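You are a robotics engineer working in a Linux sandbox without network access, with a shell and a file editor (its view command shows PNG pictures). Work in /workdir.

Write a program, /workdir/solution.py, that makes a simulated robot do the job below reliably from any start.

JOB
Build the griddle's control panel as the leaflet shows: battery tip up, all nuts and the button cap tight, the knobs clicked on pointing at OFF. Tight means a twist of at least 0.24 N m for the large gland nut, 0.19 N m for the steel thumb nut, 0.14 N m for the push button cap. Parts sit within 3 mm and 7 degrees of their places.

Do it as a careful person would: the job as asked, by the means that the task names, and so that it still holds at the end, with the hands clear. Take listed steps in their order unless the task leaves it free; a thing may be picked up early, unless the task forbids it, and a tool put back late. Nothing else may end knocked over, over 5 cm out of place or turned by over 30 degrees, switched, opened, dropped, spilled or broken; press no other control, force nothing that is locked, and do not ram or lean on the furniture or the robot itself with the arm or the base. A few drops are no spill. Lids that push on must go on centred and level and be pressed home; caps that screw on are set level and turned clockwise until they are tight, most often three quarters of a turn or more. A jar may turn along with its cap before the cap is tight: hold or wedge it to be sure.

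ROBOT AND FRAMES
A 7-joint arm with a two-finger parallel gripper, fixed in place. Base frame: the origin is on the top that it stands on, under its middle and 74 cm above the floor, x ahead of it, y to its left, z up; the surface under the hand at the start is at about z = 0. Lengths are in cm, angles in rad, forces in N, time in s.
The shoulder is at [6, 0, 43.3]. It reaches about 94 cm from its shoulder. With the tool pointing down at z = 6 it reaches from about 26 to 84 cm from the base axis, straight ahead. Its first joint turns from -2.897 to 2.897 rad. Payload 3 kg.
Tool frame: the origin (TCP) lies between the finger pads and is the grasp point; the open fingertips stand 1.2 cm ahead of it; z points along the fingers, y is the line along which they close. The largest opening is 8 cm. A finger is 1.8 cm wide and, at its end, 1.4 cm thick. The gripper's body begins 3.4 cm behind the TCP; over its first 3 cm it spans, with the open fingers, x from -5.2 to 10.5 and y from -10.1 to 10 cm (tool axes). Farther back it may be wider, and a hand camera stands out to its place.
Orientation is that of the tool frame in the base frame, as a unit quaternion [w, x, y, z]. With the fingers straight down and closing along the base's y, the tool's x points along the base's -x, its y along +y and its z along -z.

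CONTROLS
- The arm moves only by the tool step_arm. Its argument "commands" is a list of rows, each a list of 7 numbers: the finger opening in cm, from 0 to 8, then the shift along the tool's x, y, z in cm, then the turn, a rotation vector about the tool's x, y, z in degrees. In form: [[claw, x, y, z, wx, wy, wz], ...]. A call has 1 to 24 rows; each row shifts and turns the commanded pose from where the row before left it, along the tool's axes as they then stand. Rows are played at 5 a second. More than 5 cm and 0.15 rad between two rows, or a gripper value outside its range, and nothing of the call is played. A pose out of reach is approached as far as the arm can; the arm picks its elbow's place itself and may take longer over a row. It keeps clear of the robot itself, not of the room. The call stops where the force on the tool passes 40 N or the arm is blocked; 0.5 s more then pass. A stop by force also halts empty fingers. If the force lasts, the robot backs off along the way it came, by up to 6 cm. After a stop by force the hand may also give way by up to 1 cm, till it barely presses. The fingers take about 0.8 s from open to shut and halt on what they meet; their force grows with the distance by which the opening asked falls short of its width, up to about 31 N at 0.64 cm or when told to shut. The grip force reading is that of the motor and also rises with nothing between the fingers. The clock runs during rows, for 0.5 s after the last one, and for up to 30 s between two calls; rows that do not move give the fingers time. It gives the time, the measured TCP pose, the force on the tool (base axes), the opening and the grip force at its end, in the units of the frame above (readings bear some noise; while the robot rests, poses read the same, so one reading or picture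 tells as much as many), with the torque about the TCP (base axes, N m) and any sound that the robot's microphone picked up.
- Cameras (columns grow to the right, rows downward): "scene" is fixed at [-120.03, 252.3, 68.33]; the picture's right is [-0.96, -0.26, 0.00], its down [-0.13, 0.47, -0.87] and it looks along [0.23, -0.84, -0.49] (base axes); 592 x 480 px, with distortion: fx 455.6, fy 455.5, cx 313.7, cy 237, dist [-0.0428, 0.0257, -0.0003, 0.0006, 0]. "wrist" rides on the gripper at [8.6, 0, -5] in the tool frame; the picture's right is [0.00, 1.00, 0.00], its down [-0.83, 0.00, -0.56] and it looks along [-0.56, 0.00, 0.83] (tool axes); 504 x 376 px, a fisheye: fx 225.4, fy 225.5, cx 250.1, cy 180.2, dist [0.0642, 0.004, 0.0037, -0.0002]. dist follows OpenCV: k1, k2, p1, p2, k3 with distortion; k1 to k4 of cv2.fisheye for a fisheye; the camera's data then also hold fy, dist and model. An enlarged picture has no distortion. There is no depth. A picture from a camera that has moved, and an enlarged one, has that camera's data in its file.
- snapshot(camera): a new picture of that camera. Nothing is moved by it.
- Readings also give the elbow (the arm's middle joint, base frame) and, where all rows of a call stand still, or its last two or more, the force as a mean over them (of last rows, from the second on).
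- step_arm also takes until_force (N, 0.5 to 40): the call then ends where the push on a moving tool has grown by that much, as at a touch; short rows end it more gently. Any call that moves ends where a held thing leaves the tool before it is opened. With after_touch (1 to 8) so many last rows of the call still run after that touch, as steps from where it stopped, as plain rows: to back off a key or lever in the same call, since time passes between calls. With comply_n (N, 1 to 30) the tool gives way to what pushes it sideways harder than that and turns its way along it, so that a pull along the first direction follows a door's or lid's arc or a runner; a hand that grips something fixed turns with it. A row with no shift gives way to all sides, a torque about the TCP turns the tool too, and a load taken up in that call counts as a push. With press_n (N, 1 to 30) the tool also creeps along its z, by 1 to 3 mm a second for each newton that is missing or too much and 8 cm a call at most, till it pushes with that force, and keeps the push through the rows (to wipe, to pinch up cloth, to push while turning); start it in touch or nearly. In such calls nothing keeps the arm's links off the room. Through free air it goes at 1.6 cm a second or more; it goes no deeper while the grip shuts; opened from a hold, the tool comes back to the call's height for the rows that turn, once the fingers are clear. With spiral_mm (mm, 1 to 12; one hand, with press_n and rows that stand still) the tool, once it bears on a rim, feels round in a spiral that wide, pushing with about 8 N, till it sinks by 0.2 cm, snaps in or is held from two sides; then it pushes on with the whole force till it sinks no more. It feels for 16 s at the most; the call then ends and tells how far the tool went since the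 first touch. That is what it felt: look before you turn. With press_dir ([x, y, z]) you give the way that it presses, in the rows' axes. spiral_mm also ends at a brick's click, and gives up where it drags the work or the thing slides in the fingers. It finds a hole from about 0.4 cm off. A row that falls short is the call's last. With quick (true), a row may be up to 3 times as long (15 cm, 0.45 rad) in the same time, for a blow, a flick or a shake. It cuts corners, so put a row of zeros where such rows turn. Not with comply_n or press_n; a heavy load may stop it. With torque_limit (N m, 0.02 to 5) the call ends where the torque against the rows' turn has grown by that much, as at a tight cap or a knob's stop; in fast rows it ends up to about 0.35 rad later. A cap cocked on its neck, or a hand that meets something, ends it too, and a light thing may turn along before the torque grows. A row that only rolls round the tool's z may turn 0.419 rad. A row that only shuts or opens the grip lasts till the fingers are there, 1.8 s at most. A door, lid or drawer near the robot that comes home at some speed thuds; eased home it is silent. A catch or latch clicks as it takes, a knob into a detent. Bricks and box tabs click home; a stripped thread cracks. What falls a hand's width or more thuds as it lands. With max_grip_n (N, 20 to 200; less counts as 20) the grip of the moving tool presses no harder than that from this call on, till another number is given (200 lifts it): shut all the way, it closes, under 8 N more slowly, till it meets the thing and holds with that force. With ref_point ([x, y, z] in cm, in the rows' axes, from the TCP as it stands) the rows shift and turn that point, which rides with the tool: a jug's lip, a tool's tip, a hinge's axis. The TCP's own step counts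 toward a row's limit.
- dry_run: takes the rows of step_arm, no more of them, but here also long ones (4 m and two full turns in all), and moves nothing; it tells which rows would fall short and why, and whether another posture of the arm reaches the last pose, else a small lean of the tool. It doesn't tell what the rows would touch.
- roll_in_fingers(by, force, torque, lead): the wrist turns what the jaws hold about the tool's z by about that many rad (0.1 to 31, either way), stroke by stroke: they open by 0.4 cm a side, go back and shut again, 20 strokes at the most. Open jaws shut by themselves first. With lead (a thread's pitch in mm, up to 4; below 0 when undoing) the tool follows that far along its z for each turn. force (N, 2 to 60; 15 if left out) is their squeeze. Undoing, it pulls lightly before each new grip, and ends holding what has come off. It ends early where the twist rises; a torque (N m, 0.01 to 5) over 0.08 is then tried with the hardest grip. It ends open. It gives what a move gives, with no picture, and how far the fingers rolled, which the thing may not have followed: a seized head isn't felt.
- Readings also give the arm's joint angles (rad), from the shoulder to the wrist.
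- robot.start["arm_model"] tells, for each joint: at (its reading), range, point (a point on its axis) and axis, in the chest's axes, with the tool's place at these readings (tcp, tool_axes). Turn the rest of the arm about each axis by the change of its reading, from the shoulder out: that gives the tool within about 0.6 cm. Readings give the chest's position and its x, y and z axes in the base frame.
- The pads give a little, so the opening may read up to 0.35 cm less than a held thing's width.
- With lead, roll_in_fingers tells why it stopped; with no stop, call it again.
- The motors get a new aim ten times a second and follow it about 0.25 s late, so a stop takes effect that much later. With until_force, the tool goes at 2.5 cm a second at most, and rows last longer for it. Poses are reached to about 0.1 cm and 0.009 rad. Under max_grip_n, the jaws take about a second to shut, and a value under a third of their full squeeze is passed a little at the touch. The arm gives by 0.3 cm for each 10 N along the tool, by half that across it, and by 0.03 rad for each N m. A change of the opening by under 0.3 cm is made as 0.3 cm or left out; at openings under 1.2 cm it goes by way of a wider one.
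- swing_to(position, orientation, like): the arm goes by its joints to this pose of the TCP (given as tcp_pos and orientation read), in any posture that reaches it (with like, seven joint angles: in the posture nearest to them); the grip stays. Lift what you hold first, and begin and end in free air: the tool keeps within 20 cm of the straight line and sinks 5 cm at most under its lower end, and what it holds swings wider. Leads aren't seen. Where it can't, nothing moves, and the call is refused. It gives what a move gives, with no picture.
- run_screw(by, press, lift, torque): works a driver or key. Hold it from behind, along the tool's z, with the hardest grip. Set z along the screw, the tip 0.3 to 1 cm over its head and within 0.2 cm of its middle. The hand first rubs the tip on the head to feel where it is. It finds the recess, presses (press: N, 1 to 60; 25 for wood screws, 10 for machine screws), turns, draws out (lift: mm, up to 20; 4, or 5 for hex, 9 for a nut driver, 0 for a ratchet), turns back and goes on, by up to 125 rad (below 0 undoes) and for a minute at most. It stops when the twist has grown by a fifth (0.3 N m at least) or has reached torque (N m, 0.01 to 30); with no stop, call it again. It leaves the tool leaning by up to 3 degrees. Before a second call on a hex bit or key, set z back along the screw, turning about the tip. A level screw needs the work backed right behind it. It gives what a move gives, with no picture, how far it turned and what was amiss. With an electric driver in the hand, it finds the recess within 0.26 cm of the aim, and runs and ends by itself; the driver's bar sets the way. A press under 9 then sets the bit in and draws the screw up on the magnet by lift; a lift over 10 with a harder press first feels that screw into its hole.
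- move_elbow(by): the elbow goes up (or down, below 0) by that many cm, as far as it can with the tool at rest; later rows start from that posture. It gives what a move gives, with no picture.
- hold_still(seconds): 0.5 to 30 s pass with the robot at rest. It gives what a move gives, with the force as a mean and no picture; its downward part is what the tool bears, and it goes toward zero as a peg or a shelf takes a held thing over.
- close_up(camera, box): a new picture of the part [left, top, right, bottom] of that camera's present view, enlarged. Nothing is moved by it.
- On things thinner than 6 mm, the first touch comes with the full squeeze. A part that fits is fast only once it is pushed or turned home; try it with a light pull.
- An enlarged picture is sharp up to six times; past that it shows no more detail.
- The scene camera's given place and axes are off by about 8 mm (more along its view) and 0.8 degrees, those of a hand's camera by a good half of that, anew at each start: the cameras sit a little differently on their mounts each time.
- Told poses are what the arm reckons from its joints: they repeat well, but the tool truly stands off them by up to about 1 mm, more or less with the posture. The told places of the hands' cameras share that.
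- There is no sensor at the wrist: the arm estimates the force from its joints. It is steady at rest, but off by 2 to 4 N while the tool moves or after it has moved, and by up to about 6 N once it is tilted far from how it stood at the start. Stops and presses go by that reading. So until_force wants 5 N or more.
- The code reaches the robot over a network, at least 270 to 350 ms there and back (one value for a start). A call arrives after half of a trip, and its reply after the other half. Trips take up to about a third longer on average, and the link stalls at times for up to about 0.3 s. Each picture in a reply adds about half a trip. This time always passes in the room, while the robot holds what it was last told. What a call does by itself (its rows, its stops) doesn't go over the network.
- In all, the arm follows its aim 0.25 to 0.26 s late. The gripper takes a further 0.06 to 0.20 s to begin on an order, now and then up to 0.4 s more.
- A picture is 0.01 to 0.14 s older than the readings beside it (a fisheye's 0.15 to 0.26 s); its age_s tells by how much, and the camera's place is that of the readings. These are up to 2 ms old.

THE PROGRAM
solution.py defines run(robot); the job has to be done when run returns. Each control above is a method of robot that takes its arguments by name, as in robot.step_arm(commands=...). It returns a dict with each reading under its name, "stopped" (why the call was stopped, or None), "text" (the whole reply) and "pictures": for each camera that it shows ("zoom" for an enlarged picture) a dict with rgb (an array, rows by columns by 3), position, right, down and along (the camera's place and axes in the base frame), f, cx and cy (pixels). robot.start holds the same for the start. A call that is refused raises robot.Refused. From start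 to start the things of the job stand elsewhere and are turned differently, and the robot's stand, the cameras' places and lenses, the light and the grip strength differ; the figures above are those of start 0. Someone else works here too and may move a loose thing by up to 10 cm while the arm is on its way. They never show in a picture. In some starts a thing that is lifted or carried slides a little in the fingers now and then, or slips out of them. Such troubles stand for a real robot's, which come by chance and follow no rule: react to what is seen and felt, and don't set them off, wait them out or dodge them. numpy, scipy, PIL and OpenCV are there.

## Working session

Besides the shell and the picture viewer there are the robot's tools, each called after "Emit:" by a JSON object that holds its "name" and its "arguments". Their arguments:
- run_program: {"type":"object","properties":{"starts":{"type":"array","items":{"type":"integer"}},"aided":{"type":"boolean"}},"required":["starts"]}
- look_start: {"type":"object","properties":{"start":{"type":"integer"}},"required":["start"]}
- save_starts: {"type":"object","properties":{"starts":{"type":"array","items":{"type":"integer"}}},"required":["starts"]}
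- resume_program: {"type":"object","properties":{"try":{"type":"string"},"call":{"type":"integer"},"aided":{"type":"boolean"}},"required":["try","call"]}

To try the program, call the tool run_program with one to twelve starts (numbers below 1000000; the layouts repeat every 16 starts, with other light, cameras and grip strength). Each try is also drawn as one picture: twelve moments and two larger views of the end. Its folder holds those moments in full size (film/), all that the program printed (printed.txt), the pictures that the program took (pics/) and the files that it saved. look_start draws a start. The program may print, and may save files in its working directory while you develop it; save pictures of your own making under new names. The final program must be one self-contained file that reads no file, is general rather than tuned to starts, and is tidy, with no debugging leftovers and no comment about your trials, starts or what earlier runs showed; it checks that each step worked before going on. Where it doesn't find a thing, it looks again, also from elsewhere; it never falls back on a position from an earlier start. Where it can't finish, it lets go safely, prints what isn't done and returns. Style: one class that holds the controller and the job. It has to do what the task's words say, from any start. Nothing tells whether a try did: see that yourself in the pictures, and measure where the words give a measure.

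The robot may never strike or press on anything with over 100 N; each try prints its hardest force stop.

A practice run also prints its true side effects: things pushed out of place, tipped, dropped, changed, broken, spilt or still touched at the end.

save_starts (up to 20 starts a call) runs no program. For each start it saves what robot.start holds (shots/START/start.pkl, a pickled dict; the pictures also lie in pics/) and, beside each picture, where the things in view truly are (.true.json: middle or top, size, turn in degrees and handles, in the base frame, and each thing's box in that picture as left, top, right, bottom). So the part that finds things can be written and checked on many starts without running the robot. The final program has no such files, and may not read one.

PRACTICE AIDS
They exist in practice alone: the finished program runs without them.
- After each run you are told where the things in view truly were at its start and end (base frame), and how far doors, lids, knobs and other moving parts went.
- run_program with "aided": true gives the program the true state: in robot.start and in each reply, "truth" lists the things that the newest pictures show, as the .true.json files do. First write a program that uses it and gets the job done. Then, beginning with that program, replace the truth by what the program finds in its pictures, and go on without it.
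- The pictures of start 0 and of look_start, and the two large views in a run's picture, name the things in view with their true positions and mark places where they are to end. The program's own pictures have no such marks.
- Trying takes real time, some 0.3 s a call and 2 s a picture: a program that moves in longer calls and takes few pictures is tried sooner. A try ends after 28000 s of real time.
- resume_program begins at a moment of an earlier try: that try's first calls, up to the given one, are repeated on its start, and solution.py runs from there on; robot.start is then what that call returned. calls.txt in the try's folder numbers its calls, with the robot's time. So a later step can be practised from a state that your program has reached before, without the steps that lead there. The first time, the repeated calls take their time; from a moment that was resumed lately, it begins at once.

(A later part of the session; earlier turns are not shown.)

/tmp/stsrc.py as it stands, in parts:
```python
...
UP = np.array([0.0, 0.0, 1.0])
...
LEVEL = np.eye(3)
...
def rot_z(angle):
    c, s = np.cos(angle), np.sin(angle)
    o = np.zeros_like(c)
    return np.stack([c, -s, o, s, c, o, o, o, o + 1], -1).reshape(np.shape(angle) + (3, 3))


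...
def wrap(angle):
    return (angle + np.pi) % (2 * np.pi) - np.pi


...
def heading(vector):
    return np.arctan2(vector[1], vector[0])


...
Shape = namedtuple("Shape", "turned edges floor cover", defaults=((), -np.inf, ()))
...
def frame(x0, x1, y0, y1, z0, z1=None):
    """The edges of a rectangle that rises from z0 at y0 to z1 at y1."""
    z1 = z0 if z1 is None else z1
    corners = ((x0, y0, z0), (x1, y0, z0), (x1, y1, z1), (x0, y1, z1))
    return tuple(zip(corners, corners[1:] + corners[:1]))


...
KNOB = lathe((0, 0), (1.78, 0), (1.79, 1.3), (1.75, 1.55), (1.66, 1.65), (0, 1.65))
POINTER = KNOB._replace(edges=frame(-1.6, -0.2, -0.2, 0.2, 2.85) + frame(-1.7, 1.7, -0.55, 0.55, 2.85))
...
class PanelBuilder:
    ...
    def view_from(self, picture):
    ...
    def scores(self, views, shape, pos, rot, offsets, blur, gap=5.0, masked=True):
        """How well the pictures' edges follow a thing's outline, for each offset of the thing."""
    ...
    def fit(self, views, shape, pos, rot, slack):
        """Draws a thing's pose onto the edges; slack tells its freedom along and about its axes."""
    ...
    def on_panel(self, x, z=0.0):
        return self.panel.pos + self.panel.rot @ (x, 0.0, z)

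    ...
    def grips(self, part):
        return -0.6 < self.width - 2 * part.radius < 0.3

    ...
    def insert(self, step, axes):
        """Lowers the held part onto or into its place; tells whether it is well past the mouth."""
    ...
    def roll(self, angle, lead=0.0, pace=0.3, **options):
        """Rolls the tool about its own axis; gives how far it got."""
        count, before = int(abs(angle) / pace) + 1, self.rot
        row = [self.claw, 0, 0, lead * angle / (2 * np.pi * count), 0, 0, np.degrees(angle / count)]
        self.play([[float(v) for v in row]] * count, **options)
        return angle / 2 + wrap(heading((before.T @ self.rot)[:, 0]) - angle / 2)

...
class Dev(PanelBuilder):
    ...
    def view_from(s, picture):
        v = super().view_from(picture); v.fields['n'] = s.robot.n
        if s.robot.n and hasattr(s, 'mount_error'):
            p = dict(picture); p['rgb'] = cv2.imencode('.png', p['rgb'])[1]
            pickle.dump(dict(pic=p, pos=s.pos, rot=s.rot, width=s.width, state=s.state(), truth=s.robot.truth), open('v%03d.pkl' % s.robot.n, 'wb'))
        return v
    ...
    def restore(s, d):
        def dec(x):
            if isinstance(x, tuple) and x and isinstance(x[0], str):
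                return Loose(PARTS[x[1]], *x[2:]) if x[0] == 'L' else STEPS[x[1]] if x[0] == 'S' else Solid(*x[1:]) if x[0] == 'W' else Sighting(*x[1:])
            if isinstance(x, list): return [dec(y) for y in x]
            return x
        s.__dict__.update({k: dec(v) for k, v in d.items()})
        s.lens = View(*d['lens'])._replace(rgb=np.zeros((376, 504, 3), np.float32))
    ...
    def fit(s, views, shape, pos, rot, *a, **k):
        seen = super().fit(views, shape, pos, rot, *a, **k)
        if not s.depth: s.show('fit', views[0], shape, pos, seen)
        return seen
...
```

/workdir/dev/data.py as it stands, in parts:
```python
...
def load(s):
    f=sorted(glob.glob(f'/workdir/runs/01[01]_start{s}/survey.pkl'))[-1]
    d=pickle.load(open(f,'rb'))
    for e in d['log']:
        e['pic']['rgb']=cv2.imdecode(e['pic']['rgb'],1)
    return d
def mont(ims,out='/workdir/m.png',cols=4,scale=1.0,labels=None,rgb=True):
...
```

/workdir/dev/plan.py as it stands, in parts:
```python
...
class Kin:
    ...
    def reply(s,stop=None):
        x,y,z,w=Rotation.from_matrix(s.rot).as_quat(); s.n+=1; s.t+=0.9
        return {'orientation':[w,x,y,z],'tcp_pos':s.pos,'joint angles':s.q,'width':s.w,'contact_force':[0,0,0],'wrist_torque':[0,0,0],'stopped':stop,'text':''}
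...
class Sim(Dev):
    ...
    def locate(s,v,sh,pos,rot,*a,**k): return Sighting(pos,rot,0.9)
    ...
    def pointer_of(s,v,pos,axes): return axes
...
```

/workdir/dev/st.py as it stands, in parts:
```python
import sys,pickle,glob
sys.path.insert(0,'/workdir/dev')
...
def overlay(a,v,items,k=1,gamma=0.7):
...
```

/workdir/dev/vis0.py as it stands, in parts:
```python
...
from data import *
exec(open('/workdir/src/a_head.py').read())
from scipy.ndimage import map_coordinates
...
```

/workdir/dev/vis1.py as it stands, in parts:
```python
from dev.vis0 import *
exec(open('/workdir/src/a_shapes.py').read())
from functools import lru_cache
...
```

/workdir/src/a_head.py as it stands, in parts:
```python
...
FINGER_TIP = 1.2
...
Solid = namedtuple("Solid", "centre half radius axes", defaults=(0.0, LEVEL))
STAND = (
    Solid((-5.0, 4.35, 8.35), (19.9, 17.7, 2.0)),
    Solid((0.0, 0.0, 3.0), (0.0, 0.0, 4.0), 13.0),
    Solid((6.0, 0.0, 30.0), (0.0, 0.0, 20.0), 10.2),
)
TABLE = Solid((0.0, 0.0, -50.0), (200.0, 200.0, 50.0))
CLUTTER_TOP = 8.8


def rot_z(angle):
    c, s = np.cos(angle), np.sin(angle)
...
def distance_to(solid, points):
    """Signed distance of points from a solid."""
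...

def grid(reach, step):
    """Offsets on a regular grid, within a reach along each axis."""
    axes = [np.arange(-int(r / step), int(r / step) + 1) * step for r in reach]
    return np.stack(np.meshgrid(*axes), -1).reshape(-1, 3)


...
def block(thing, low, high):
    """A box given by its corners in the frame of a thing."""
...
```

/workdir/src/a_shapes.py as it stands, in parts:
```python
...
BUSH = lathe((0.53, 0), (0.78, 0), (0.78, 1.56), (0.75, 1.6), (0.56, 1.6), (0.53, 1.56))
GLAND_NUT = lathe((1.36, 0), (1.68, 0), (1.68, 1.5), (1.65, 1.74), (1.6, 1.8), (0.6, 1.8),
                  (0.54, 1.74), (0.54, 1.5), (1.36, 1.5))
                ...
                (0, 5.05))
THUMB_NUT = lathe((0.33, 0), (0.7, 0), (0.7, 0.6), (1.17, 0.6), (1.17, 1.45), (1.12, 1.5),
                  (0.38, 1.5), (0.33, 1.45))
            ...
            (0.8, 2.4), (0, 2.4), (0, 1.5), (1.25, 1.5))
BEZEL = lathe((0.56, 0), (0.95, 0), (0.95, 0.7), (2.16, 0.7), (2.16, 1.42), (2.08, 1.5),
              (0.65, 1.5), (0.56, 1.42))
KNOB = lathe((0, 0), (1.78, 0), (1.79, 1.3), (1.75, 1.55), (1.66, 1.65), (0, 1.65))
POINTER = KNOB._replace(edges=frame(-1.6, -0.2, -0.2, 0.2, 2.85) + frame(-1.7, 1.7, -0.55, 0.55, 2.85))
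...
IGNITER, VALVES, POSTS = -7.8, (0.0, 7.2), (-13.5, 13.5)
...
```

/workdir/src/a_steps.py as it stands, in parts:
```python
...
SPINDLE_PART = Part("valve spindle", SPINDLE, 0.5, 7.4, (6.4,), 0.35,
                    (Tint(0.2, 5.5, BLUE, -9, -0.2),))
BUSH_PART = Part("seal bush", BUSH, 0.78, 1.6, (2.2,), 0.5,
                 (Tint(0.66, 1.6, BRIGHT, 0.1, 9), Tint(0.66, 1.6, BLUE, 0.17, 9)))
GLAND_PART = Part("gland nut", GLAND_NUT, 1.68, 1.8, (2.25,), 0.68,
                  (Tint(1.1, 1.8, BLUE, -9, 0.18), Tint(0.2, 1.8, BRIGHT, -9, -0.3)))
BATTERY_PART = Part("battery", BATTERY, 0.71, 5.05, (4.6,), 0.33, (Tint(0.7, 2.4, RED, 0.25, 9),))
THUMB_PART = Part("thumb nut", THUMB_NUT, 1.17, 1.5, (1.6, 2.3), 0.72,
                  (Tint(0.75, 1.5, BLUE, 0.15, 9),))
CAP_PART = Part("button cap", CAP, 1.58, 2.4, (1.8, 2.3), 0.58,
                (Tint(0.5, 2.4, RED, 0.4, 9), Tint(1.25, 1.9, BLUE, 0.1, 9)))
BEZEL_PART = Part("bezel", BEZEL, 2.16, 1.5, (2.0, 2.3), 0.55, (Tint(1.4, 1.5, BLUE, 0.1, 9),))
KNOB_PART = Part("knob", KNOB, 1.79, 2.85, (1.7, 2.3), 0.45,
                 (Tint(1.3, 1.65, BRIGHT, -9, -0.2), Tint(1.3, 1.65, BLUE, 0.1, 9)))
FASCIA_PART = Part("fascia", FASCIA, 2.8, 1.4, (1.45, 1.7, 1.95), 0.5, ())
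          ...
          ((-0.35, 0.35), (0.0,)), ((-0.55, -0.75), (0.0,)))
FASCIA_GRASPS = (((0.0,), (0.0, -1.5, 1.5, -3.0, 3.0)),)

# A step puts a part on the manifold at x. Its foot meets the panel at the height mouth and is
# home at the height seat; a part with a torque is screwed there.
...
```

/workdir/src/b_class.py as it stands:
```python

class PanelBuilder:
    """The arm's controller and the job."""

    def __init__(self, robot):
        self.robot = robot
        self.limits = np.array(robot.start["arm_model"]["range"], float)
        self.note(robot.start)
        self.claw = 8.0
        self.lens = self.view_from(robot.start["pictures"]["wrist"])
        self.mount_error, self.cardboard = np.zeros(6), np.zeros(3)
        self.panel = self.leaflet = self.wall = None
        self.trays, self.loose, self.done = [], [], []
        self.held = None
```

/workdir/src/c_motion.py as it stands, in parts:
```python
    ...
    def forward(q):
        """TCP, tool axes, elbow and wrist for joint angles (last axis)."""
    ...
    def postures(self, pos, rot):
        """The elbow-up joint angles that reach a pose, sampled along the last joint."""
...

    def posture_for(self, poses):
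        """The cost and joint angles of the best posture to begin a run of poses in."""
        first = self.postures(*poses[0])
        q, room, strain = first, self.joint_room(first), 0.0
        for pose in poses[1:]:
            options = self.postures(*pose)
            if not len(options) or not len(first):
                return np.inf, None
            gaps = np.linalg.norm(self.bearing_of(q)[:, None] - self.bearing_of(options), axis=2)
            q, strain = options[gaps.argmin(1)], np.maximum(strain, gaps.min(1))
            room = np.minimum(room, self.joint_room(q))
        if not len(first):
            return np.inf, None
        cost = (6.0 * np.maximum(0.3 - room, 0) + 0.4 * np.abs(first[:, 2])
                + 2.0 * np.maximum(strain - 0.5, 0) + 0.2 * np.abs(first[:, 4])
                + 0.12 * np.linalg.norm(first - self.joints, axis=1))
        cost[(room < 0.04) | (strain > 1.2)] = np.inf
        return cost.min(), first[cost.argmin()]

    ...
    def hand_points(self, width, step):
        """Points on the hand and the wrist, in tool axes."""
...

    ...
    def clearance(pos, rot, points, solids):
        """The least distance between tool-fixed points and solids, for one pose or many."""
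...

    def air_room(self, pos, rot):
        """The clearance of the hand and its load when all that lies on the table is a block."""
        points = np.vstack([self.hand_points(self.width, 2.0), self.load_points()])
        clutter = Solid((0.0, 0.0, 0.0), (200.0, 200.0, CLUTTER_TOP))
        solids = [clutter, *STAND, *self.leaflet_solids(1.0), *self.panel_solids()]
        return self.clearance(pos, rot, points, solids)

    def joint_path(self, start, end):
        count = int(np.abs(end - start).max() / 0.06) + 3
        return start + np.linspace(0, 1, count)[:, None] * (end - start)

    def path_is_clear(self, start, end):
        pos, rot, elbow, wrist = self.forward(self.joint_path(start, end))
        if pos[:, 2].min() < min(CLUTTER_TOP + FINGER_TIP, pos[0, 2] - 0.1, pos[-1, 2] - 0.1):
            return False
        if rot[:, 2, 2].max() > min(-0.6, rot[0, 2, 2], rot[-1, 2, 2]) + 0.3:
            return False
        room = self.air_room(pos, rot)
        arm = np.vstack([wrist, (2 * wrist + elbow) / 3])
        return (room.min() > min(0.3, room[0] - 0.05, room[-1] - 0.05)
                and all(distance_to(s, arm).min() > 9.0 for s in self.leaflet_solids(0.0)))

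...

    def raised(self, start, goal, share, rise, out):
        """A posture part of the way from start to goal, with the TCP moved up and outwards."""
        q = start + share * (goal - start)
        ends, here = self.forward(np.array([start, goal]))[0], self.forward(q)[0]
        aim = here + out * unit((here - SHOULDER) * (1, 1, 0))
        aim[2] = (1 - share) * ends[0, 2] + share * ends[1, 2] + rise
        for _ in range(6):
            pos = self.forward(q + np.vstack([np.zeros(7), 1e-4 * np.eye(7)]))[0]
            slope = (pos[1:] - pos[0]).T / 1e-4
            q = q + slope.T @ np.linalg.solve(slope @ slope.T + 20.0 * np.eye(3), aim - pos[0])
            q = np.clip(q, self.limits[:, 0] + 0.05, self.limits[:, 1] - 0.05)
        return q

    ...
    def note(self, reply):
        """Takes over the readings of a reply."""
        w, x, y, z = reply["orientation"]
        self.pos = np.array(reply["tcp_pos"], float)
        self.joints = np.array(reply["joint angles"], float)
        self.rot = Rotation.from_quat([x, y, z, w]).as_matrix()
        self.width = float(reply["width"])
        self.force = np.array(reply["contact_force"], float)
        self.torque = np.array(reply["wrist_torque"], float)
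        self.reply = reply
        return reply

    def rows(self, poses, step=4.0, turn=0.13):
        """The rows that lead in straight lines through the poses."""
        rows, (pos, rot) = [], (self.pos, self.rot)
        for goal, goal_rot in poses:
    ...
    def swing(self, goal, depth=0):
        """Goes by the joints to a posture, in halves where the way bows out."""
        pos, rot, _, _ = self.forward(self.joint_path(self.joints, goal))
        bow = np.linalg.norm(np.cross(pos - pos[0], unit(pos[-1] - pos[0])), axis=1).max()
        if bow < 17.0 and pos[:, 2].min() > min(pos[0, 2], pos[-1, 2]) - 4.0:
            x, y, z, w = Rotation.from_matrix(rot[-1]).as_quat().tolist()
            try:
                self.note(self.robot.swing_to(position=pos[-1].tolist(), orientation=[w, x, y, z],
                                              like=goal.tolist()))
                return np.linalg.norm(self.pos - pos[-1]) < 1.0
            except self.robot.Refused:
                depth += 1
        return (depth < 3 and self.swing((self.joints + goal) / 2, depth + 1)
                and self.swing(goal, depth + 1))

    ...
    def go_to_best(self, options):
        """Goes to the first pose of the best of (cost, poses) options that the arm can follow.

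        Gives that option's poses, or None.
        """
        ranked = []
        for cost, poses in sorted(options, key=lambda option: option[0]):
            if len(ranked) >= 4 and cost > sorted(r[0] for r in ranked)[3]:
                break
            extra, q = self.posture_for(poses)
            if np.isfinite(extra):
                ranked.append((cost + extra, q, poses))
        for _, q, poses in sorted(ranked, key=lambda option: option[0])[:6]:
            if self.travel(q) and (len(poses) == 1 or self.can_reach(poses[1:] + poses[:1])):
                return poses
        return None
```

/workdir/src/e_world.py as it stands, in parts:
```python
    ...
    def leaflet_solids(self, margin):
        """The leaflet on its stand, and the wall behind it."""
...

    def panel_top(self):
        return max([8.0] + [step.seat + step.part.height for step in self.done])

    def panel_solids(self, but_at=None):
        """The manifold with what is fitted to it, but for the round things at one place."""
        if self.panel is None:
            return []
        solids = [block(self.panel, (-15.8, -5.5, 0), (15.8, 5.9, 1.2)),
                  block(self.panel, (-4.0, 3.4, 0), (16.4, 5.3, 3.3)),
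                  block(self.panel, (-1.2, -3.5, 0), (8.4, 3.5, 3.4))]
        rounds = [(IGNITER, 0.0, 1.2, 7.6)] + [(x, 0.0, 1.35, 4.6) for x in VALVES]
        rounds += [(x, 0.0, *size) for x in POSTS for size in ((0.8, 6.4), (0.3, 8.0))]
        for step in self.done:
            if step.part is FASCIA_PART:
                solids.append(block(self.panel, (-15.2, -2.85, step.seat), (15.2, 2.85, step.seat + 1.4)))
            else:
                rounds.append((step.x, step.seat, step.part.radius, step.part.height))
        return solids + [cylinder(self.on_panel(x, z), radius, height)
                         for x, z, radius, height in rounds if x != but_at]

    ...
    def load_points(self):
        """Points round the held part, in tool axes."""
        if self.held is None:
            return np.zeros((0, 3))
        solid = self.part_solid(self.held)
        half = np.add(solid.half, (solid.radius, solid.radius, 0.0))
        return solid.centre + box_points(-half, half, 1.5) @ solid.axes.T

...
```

```bash
cd /workdir; cp -r src /tmp/src_019; python - <<'E'
import re
def sub(f,a,b,n=1):
    s=open(f).read(); assert s.count(a)>=1,(f,a); open(f,'w').write(s.replace(a,b) if n==0 else s.replace(a,b,n))
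# head
sub('src/a_head.py','CLUTTER_TOP = 8.8\n','CLUTTER_TOP = 8.8\nCLUTTER = Solid((0.0, 0.0, 0.0), (200.0, 200.0, CLUTTER_TOP))\nPANEL_TOP = 11.0\n')
sub('src/a_head.py','0))\n\n\n\ndef grid','0))\n\n\ndef grid')
# shapes
sub('src/a_shapes.py','(1.68, 0), (1.68, 1.5), (1.65, 1.74)','(1.69, 0), (1.69, 1.5), (1.66, 1.74)')
sub('src/a_shapes.py','(1.17, 0.6), (1.17, 1.45), (1.12, 1.5)','(1.185, 0.6), (1.185, 1.45), (1.135, 1.5)')
sub('src/a_shapes.py','(2.16, 0.7), (2.16, 1.42), (2.08, 1.5)','(2.18, 0.7), (2.18, 1.42), (2.1, 1.5)')
sub('src/a_shapes.py','(1.78, 0), (1.79, 1.3), (1.75, 1.55), (1.66, 1.65)','(1.8, 0), (1.8, 1.3), (1.76, 1.55), (1.67, 1.65)')
s=open('src/a_steps.py').read()
i=s.index('# A step puts'); j=s.index('Loose = ')
s=s[:i]+'''# A step puts a part on the manifold at x. Its foot meets the panel at the height mouth, cannot
# fall off any more under the height caught, and is home at the height seat. A part with a
# torque is screwed there.
Step = namedtuple("Step", "part x mouth caught seat torque", defaults=(0.0,))
FASCIA_TOP = 6.68
PITCH = 0.14
STEPS = (
    *(Step(SPINDLE_PART, x, 4.6, 3.0, 1.8) for x in VALVES),
    *(Step(BUSH_PART, x, 9.2, 5.0, 3.8) for x in VALVES),
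    *(Step(GLAND_PART, x, 7.7, 4.85, 4.0, 0.24) for x in VALVES),
    Step(BATTERY_PART, IGNITER, 7.6, 5.5, 3.2),
    Step(FASCIA_PART, 0.0, 8.0, 5.7, FASCIA_TOP - 1.4),
    *(Step(THUMB_PART, x, 8.0, 7.7, 6.7, 0.19) for x in POSTS),
    Step(CAP_PART, IGNITER, 8.0, 7.47, 6.9, 0.14),
    *(Step(BEZEL_PART, x, 9.2, 7.0, 6.17) for x in VALVES),
    *(Step(KNOB_PART, x, 9.2, 8.6, 7.95) for x in VALVES),
)

'''+s[j:]+'''

class Slip(Exception):
    """The held part has left the fingers."""
'''
s=s.replace("FASCIA_GRASPS = (((0.0,), (0.0, -1.5, 1.5, -3.0, 3.0)),)\n","FASCIA_GRASPS = (((0.0,), (0.0, -1.5, 1.5, -3.0, 3.0)),)\nVIEWPOINTS = ((0.0, 0.0, 0.0), (9.0, 4.0, 0.0), (-4.0, -9.0, 0.0), (-7.0, 7.0, 0.0))\n")
open('src/a_steps.py','w').write(s)

open('src/b_class.py','w').write('''

class PanelBuilder:
    """The arm's controller and the job."""

    def __init__(self, robot):
        self.robot = robot
        self.limits = np.array(robot.start["arm_model"]["range"], float)
        self.claw = 8.0
        self.held = None
        self.note(robot.start)
        self.lens = self.view_from(robot.start["pictures"]["wrist"])
        self.mount_error, self.cardboard = np.zeros(6), np.zeros(3)
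        self.panel = self.leaflet = self.wall = None
        self.trays, self.loose, self.done, self.slips = [], [], [], []
        self.dice, self.variety = np.random.default_rng(0), 0.0
''')

f='src/c_motion.py'; s=open(f).read()
i=s.index('    def air_room('); j=s.index('    def joint_path(')
s=s[:i]+'''    def air_rooms(self, pos, rot):
        """How far the hand and its load keep from what is on the table, panel, stand and leaflet."""
        points = np.vstack([self.hand_points(self.width, 2.0), self.load_points()])
        panel = [block(self.panel, (-16.0, -3.5, 0), (16.0, 3.5, PANEL_TOP + 0.5))] if self.panel else []
        return np.array([self.clearance(pos, rot, points, solids)
                         for solids in ([CLUTTER], panel, STAND, self.leaflet_solids(2.2))])

    def air_room(self, pos, rot):
        return self.air_rooms(pos, rot).min(0)

'''+s[j:]
i=s.index('    def path_is_clear('); j=s.index('    def raised(')
s=s[:i]+'''    def path_is_clear(self, start, end, margins):
        pos, rot, elbow, wrist = self.forward(self.joint_path(start, end))
        if pos[:, 2].min() < min(CLUTTER_TOP + FINGER_TIP, pos[0, 2] - 0.1, pos[-1, 2] - 0.1):
            return False
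        if rot[:, 2, 2].max() > min(-0.6, rot[0, 2, 2], rot[-1, 2, 2]) + 0.3:
            return False
        arm = np.vstack([wrist, (2 * wrist + elbow) / 3])
        return (np.all(self.air_rooms(pos, rot).min(1) > margins)
                and all(distance_to(s, arm).min() > 9.0 for s in self.leaflet_solids(0.0)))

    def routes(self, goal):
        """Clear ways to a posture as lists of postures, straight or by way of higher poses."""
        start = self.joints
        at_ends = self.air_rooms(*self.forward(np.array([start, goal]))[:2]).min(1)
        margins = np.minimum((0.3, 0.3, 0.8, 0.8), at_ends - 0.05)
        if self.path_is_clear(start, goal, margins):
            yield [goal]
        for rise in (3.0, 7.0, 13.0, 20.0):
            for shares in ((0.5,), (0.33, 0.67), (0.0, 0.25, 0.5, 0.75, 1.0)):
                for out in (0.0, -6.0, 6.0):
                    way = [self.raised(start, goal, s, rise, out) for s in shares] + [goal]
                    if all(self.path_is_clear(a, b, margins) for a, b in zip([start] + way, way)):
                        yield way

'''+s[j:]
s=s.replace('''        self.reply = reply
        return reply
''','''        self.reply = reply
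        if self.held is not None and not self.grips(self.held.part):
            self.held = None
            raise Slip
        return reply
''')
s=s.replace('"""Takes over the readings of a reply."""','"""Takes over the readings of a reply, and notices when the held part is gone."""')
s=s.replace('if bow < 17.0 and','if bow < 12.0 and')
s=s.replace('return (depth < 3 and','return (depth < 4 and')
s=s.replace('''    def posture_for(self, poses):
        """The cost and joint angles of the best posture to begin a run of poses in."""
        first = self.postures(*poses[0])
''','''    def posture_for(self, poses, roll=0.0):
        """The cost and joint angles of the best posture to begin a run of poses in.

        The last joint is to have room for a roll.
        """
        first = self.postures(*poses[0])
        first = first[first[:, 6] + roll < self.limits[6, 1]]
''')
s=s.replace('''        """Goes to the first pose of the best of (cost, poses) options that the arm can follow.

        Gives that option's poses, or None.
        """
        ranked = []
        for cost, poses in sorted(options, key=lambda option: option[0]):
            if len(ranked) >= 4 and cost > sorted(r[0] for r in ranked)[3]:
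                break
            extra, q = self.posture_for(poses)
''','''        """Goes to the first pose of the best of (cost, poses[, roll]) that the arm can follow.

        Gives that option's poses, or None. After mishaps, chance has a say in what is best.
        """
        options = [(cost + self.variety * self.dice.random(), *rest) for cost, *rest in options]
        ranked = []
        for cost, poses, *roll in sorted(options, key=lambda option: option[0]):
            if len(ranked) >= 4 and cost > sorted(r[0] for r in ranked)[3]:
                break
            extra, q = self.posture_for(poses, *roll)
''')
open(f,'w').write(s)

f='src/e_world.py'
sub(f,'''    def panel_top(self):
        return max([8.0] + [step.seat + step.part.height for step in self.done])

''','')
sub(f,'''            return np.zeros((0, 3))''','''            return np.zeros((1, 3))''')
sub(f,'''        if self.panel is None:
            return []
        solids = [block''','''        solids = [block''')
E
python - <<'E'
import pickle,glob
d=pickle.load(open('/workdir/runs/019_start3/c030.pkl','rb')); print(d['limits'])
E
cat runs/019_start1/printed.txt | cut -c1-200
```

```text
[[-2.86234  2.86234]
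 [-1.72788  1.72788]
 [-2.86234  2.86234]
 [ 0.10472  3.03687]
 [-2.86234  2.86234]
 [-0.57596  3.12414]
 [-3.64774  2.07694]]
valve spindle True foot [0.02 0.01 1.78] [ 0.4 -0.1  1.4] True
valve spindle True foot [-0.01  0.06  1.77] [ 1.1 -1.   0.8] True
fascia True foot [-0.04  0.02  5.27] [-1.  -0.6 -2.3] True
bezel True foot [-0.06  0.04  6.78] [ 0.8 -0.1  2.5] True
bezel True foot [0.02 0.06 6.16] [ 0.5 -0.5  1.4] True
knob True foot [0.07 0.11 8.09] [1.5 0.8 0.5] True
   push 12 8.09 [1.1 0.6 0.8] True {}
   push 20 7.97 [ 0.4  3.8 -0.9] True {'heard': 'snap'}
   push 28 7.97 [ 2.6 -0.2 26.1] False {}
   pull 7.967691319477635 [2.9 1.7 5.2] False
knob True foot [-0.05  0.03  8.16] [0.8 0.5 1.5] True
   push 12 8.16 [ 0.9 -0.1  0.2] True {}
   push 20 8.06 [0.5 0.5 0.6] True {'heard': 'snap'}
   push 28 8.06 [0.8 0.1 0.6] True {}
   pull 8.061927632222325 [ 0.4  0.4 -0.7] True
calls 190 time 357 cpu 52
```

```bash
cd /workdir; diff -rq src /tmp/src_019; grep -n "panel_top\|still_holds\|air_rooms\|class Slip\|VIEWPOINTS" src/*.py; cat > t.py <<'E'
import sys; sys.path.insert(0,'dev')
from plan import *
# edge-only pointer search on in-hand and fitted knobs
for run,ns in (('019_start1',(150,177)),('019_start5',(167,196))):
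    for n in ns:
        a=restore(run,n); v=a.v
        F=[f for f in pickle.load(open('runs/%s/fits.pkl'%run,'rb')) if f[0]==n]
        pos=F[0][3]; axes=F[0][4]
        mark=Shape((),POINTER.edges)
        T=np.radians(np.arange(-30,31,3))
        for nm,sh in (('all',mark),('ptr',Shape((),POINTER.edges[:4]))):
            sc=np.array([a.scores([v],sh,pos,axes@rot_z(t),np.zeros((1,3)),2.0)[0] for t in T])
            print(run,n,nm,'exp %.1f'%np.degrees(heading(axes[:,0])),'old fit %.1f'%np.degrees(heading(F[-1][4][:,0])),'best',np.degrees(T[sc.argmax()]).round(),sc.round(2))
E
python t.py
```

```text
Files src/a_head.py and /tmp/src_019/a_head.py differ
Files src/a_shapes.py and /tmp/src_019/a_shapes.py differ
Files src/a_steps.py and /tmp/src_019/a_steps.py differ
Files src/b_class.py and /tmp/src_019/b_class.py differ
Files src/c_motion.py and /tmp/src_019/c_motion.py differ
Files src/e_world.py and /tmp/src_019/e_world.py differ
src/a_steps.py:32:VIEWPOINTS = ((0.0, 0.0, 0.0), (9.0, 4.0, 0.0), (-4.0, -9.0, 0.0), (-7.0, 7.0, 0.0))
src/a_steps.py:59:class Slip(Exception):
src/c_motion.py:102:    def air_rooms(self, pos, rot):
src/c_motion.py:110:        return self.air_rooms(pos, rot).min(0)
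src/c_motion.py:123:        return (np.all(self.air_rooms(pos, rot).min(1) > margins)
src/c_motion.py:129:        at_ends = self.air_rooms(*self.forward(np.array([start, goal]))[:2]).min(1)
src/g_hand.py:15:            need = (self.panel_top() + 1.5 if over_panel else CLUTTER_TOP + 0.8) - lowest
src/g_hand.py:108:        return self.still_holds()
src/g_hand.py:113:    def still_holds(self):
src/g_hand.py:158:        high = max(step.mouth + 2.5 + part.radius, self.panel_top() + 1.2) * UP
019_start1 150 all exp -80.0 old fit 175.6 best 3.0 [ 0.16  0.17  0.17  0.18  0.2   0.23  0.26  0.24  0.26  0.35  0.4   0.4   0.35  0.32  0.33  0.26  0.19  0.13  0.06  0.02 -0.02]
019_start1 150 ptr exp -80.0 old fit 175.6 best -3.0 [0.25 0.25 0.27 0.32 0.3  0.36 0.38 0.32 0.34 0.47 0.4  0.38 0.28 0.27 0.21 0.17 0.11 0.06 0.04 0.05 0.02]
019_start1 177 all exp -80.1 old fit -83.1 best -3.0 [-0.03 -0.03 -0.03  0.01  0.1   0.15  0.09  0.16  0.29  0.46  0.36  0.21  0.16  0.13  0.12  0.11  0.11  0.08  0.1   0.1   0.11]
019_start1 177 ptr exp -80.1 old fit -83.1 best -3.0 [-0.01 -0.02 -0.    0.02  0.09  0.04 -0.01  0.02  0.22  0.67  0.56  0.08  0.06  0.08  0.12  0.13  0.11  0.09  0.18  0.18  0.23]
019_start5 167 all exp -136.1 old fit -124.0 best 6.0 [0.23 0.22 0.25 0.25 0.23 0.24 0.27 0.28 0.28 0.21 0.27 0.26 0.29 0.28 0.27 0.28 0.27 0.24 0.2  0.16 0.15]
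019_start5 167 ptr exp -136.1 old fit -124.0 best 6.0 [0.29 0.33 0.38 0.42 0.41 0.43 0.43 0.41 0.4  0.38 0.54 0.65 0.65 0.59 0.47 0.4  0.35 0.35 0.33 0.28 0.21]
019_start5 196 all exp -136.3 old fit -136.5 best 0.0 [-0.09 -0.1  -0.07 -0.05 -0.02 -0.    0.04  0.12  0.16  0.22  0.38  0.32  0.24  0.18  0.13  0.1   0.07  0.07  0.05  0.03  0.04]
019_start5 196 ptr exp -136.3 old fit -136.5 best 0.0 [-0.14 -0.14 -0.12 -0.11 -0.12 -0.16 -0.14 -0.19 -0.12  0.19  0.54  0.4   0.15  0.02 -0.01 -0.07  0.02  0.03  0.02 -0.02 -0.06]
```

```bash
cd /workdir; cat > t.py <<'E'
import sys; sys.path.insert(0,'dev')
from plan import *
ims=[]
for run,ns in (('019_start1',((150,162,0.0),(177,188,7.2))),('019_start5',((167,178,0.0),))):
    for n0,n,x in ns:
        a=restore(run,n); v=a.v
        seen=PanelBuilder.locate(a,v,KNOB,a.on_panel(x,7.95),LEVEL,(0.2,0.2,0.3),(0.1,0.1,0.2,0,0,0))
        r=a.pointer_of(v,seen.pos,LEVEL)
        print(run,n,'pointer - panel %.1f'%np.degrees(wrap(heading(r[:,0])-heading(a.panel.rot[:,0]))), 'w',restore(run,n0).width)
        ims.append(overlay(a,v,[(POINTER,(seen.pos,r))]))
        b=restore(run,n0); F=[f for f in pickle.load(open('runs/%s/fits.pkl'%run,'rb')) if f[0]==n0]
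        ims.append(overlay(b,b.v,[(POINTER,(F[0][3],F[0][4]))]))
mont(ims,cols=3)
E
python t.py
```

```text
     fit KNOB v0 s0.66 23.94 25.51 7.97 d 0.01 0.01 0.02 yaw -0.0 tilt 0.0
     fit POINTER v0 s0.59 23.94 25.50 7.97 d -0.00 -0.00 -0.00 yaw 24.7 tilt 0.0
019_start1 162 pointer - panel 104.9 w 3.43
     fit KNOB v0 s0.70 25.20 18.38 7.95 d -0.01 0.05 0.06 yaw 0.0 tilt 0.0
     fit POINTER v0 s0.69 25.21 18.38 7.95 d 0.00 0.00 0.00 yaw -79.9 tilt 0.0
019_start1 188 pointer - panel 0.4 w 3.38
     fit KNOB v0 s0.62 32.29 -2.16 7.96 d 0.01 0.03 0.03 yaw 0.0 tilt 0.0
     fit POINTER v0 s0.53 32.30 -2.16 7.96 d 0.00 0.00 0.00 yaw -145.2 tilt 0.0
019_start5 178 pointer - panel -8.9 w 3.5
```

View /workdir/m.png

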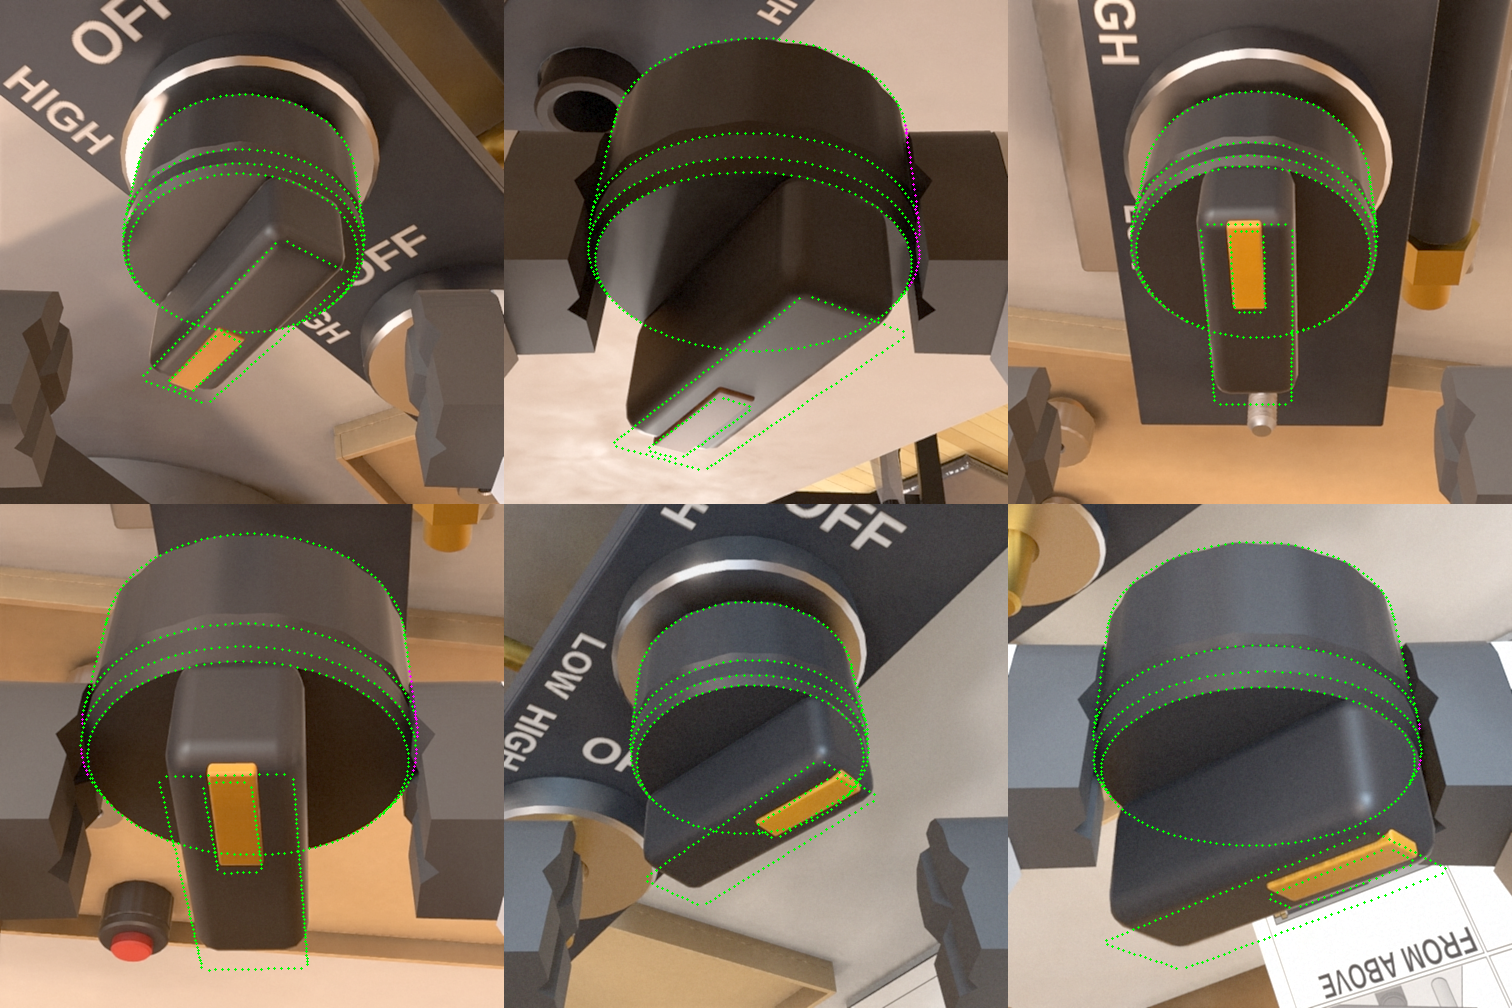

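```bash
cd /workdir; cat > t.py <<'E'
import sys; sys.path.insert(0,'dev')
from plan import *
from scipy.optimize import minimize
D=[]
class Q(Dev):
    def show(*a): pass
for run,ns in (('019_start1',(143,150,162,168,177,188)),('019_start5',(158,167,178,187,196))):
    FF=pickle.load(open('runs/%s/fits.pkl'%run,'rb'))
    for n in ns:
        a=restore(run,n); a.__class__=Q; v=a.v
        F=[f for f in FF if f[0]==n]
        pos,axes=F[0][3],F[0][4]
        if F[0][1]=='station': pos=pos+7.5*UP
        free=pos[2]>5
        seen=a.fit([v],KNOB,pos,axes,(0.2,0.2,0.2*free,0.01*free,0.01*free,0))
        r=seen.rot if a.held else a.pointer_of(v,seen.pos,LEVEL)
        D.append((a,v,seen.pos,r,n))
def best(p,d,T=np.radians(np.arange(-8,8.1,1))):
    a,v,pos,r,n=d; sh=Shape((),frame(p[0],p[1],-p[2],p[2],p[3]))
    sc=np.array([a.scores([v],sh,pos,r@rot_z(t),np.zeros((1,3)),1.0,3.0)[0] for t in T]); return sc.max(),np.degrees(T[sc.argmax()])
res=[]
for z in (2.7,2.74,2.78,2.82):
  for x0 in (-1.6,-1.68):
    for x1 in (-0.2,-0.28):
      for h in (0.2,):
        p=(x0,x1,h,z); res.append((np.mean([best(p,d)[0] for d in D]),p))
res.sort(reverse=True); print(res[:6]); p=res[0][1]
for d in D: print(d[4],np.round(best(p,d),2),np.degrees(heading(d[3][:,0])).round(1))
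E
python t.py
```

```text
[(np.float64(0.8829796618719491), (-1.6, -0.2, 0.2, 2.78)), (np.float64(0.847816645128698), (-1.6, -0.2, 0.2, 2.82)), (np.float64(0.8432778195939551), (-1.68, -0.2, 0.2, 2.78)), (np.float64(0.8080833408059842), (-1.6, -0.28, 0.2, 2.78)), (np.float64(0.8063778001540606), (-1.6, -0.28, 0.2, 2.82)), (np.float64(0.7986462227706471), (-1.68, -0.2, 0.2, 2.74))]
143 [0.94 2.  ] -92.1
150 [0.62 2.  ] -80.0
162 [0.93 2.  ] 24.6
168 [0.95 0.  ] 2.9
177 [ 0.96 -1.  ] -80.1
188 [0.97 0.  ] -78.6
158 [ 0.95 -2.  ] -132.0
167 [ 0.75 -5.  ] -136.1
178 [ 0.91 -4.  ] -146.4
187 [ 0.95 -1.  ] 63.7
196 [ 0.8 -1. ] -136.3
```

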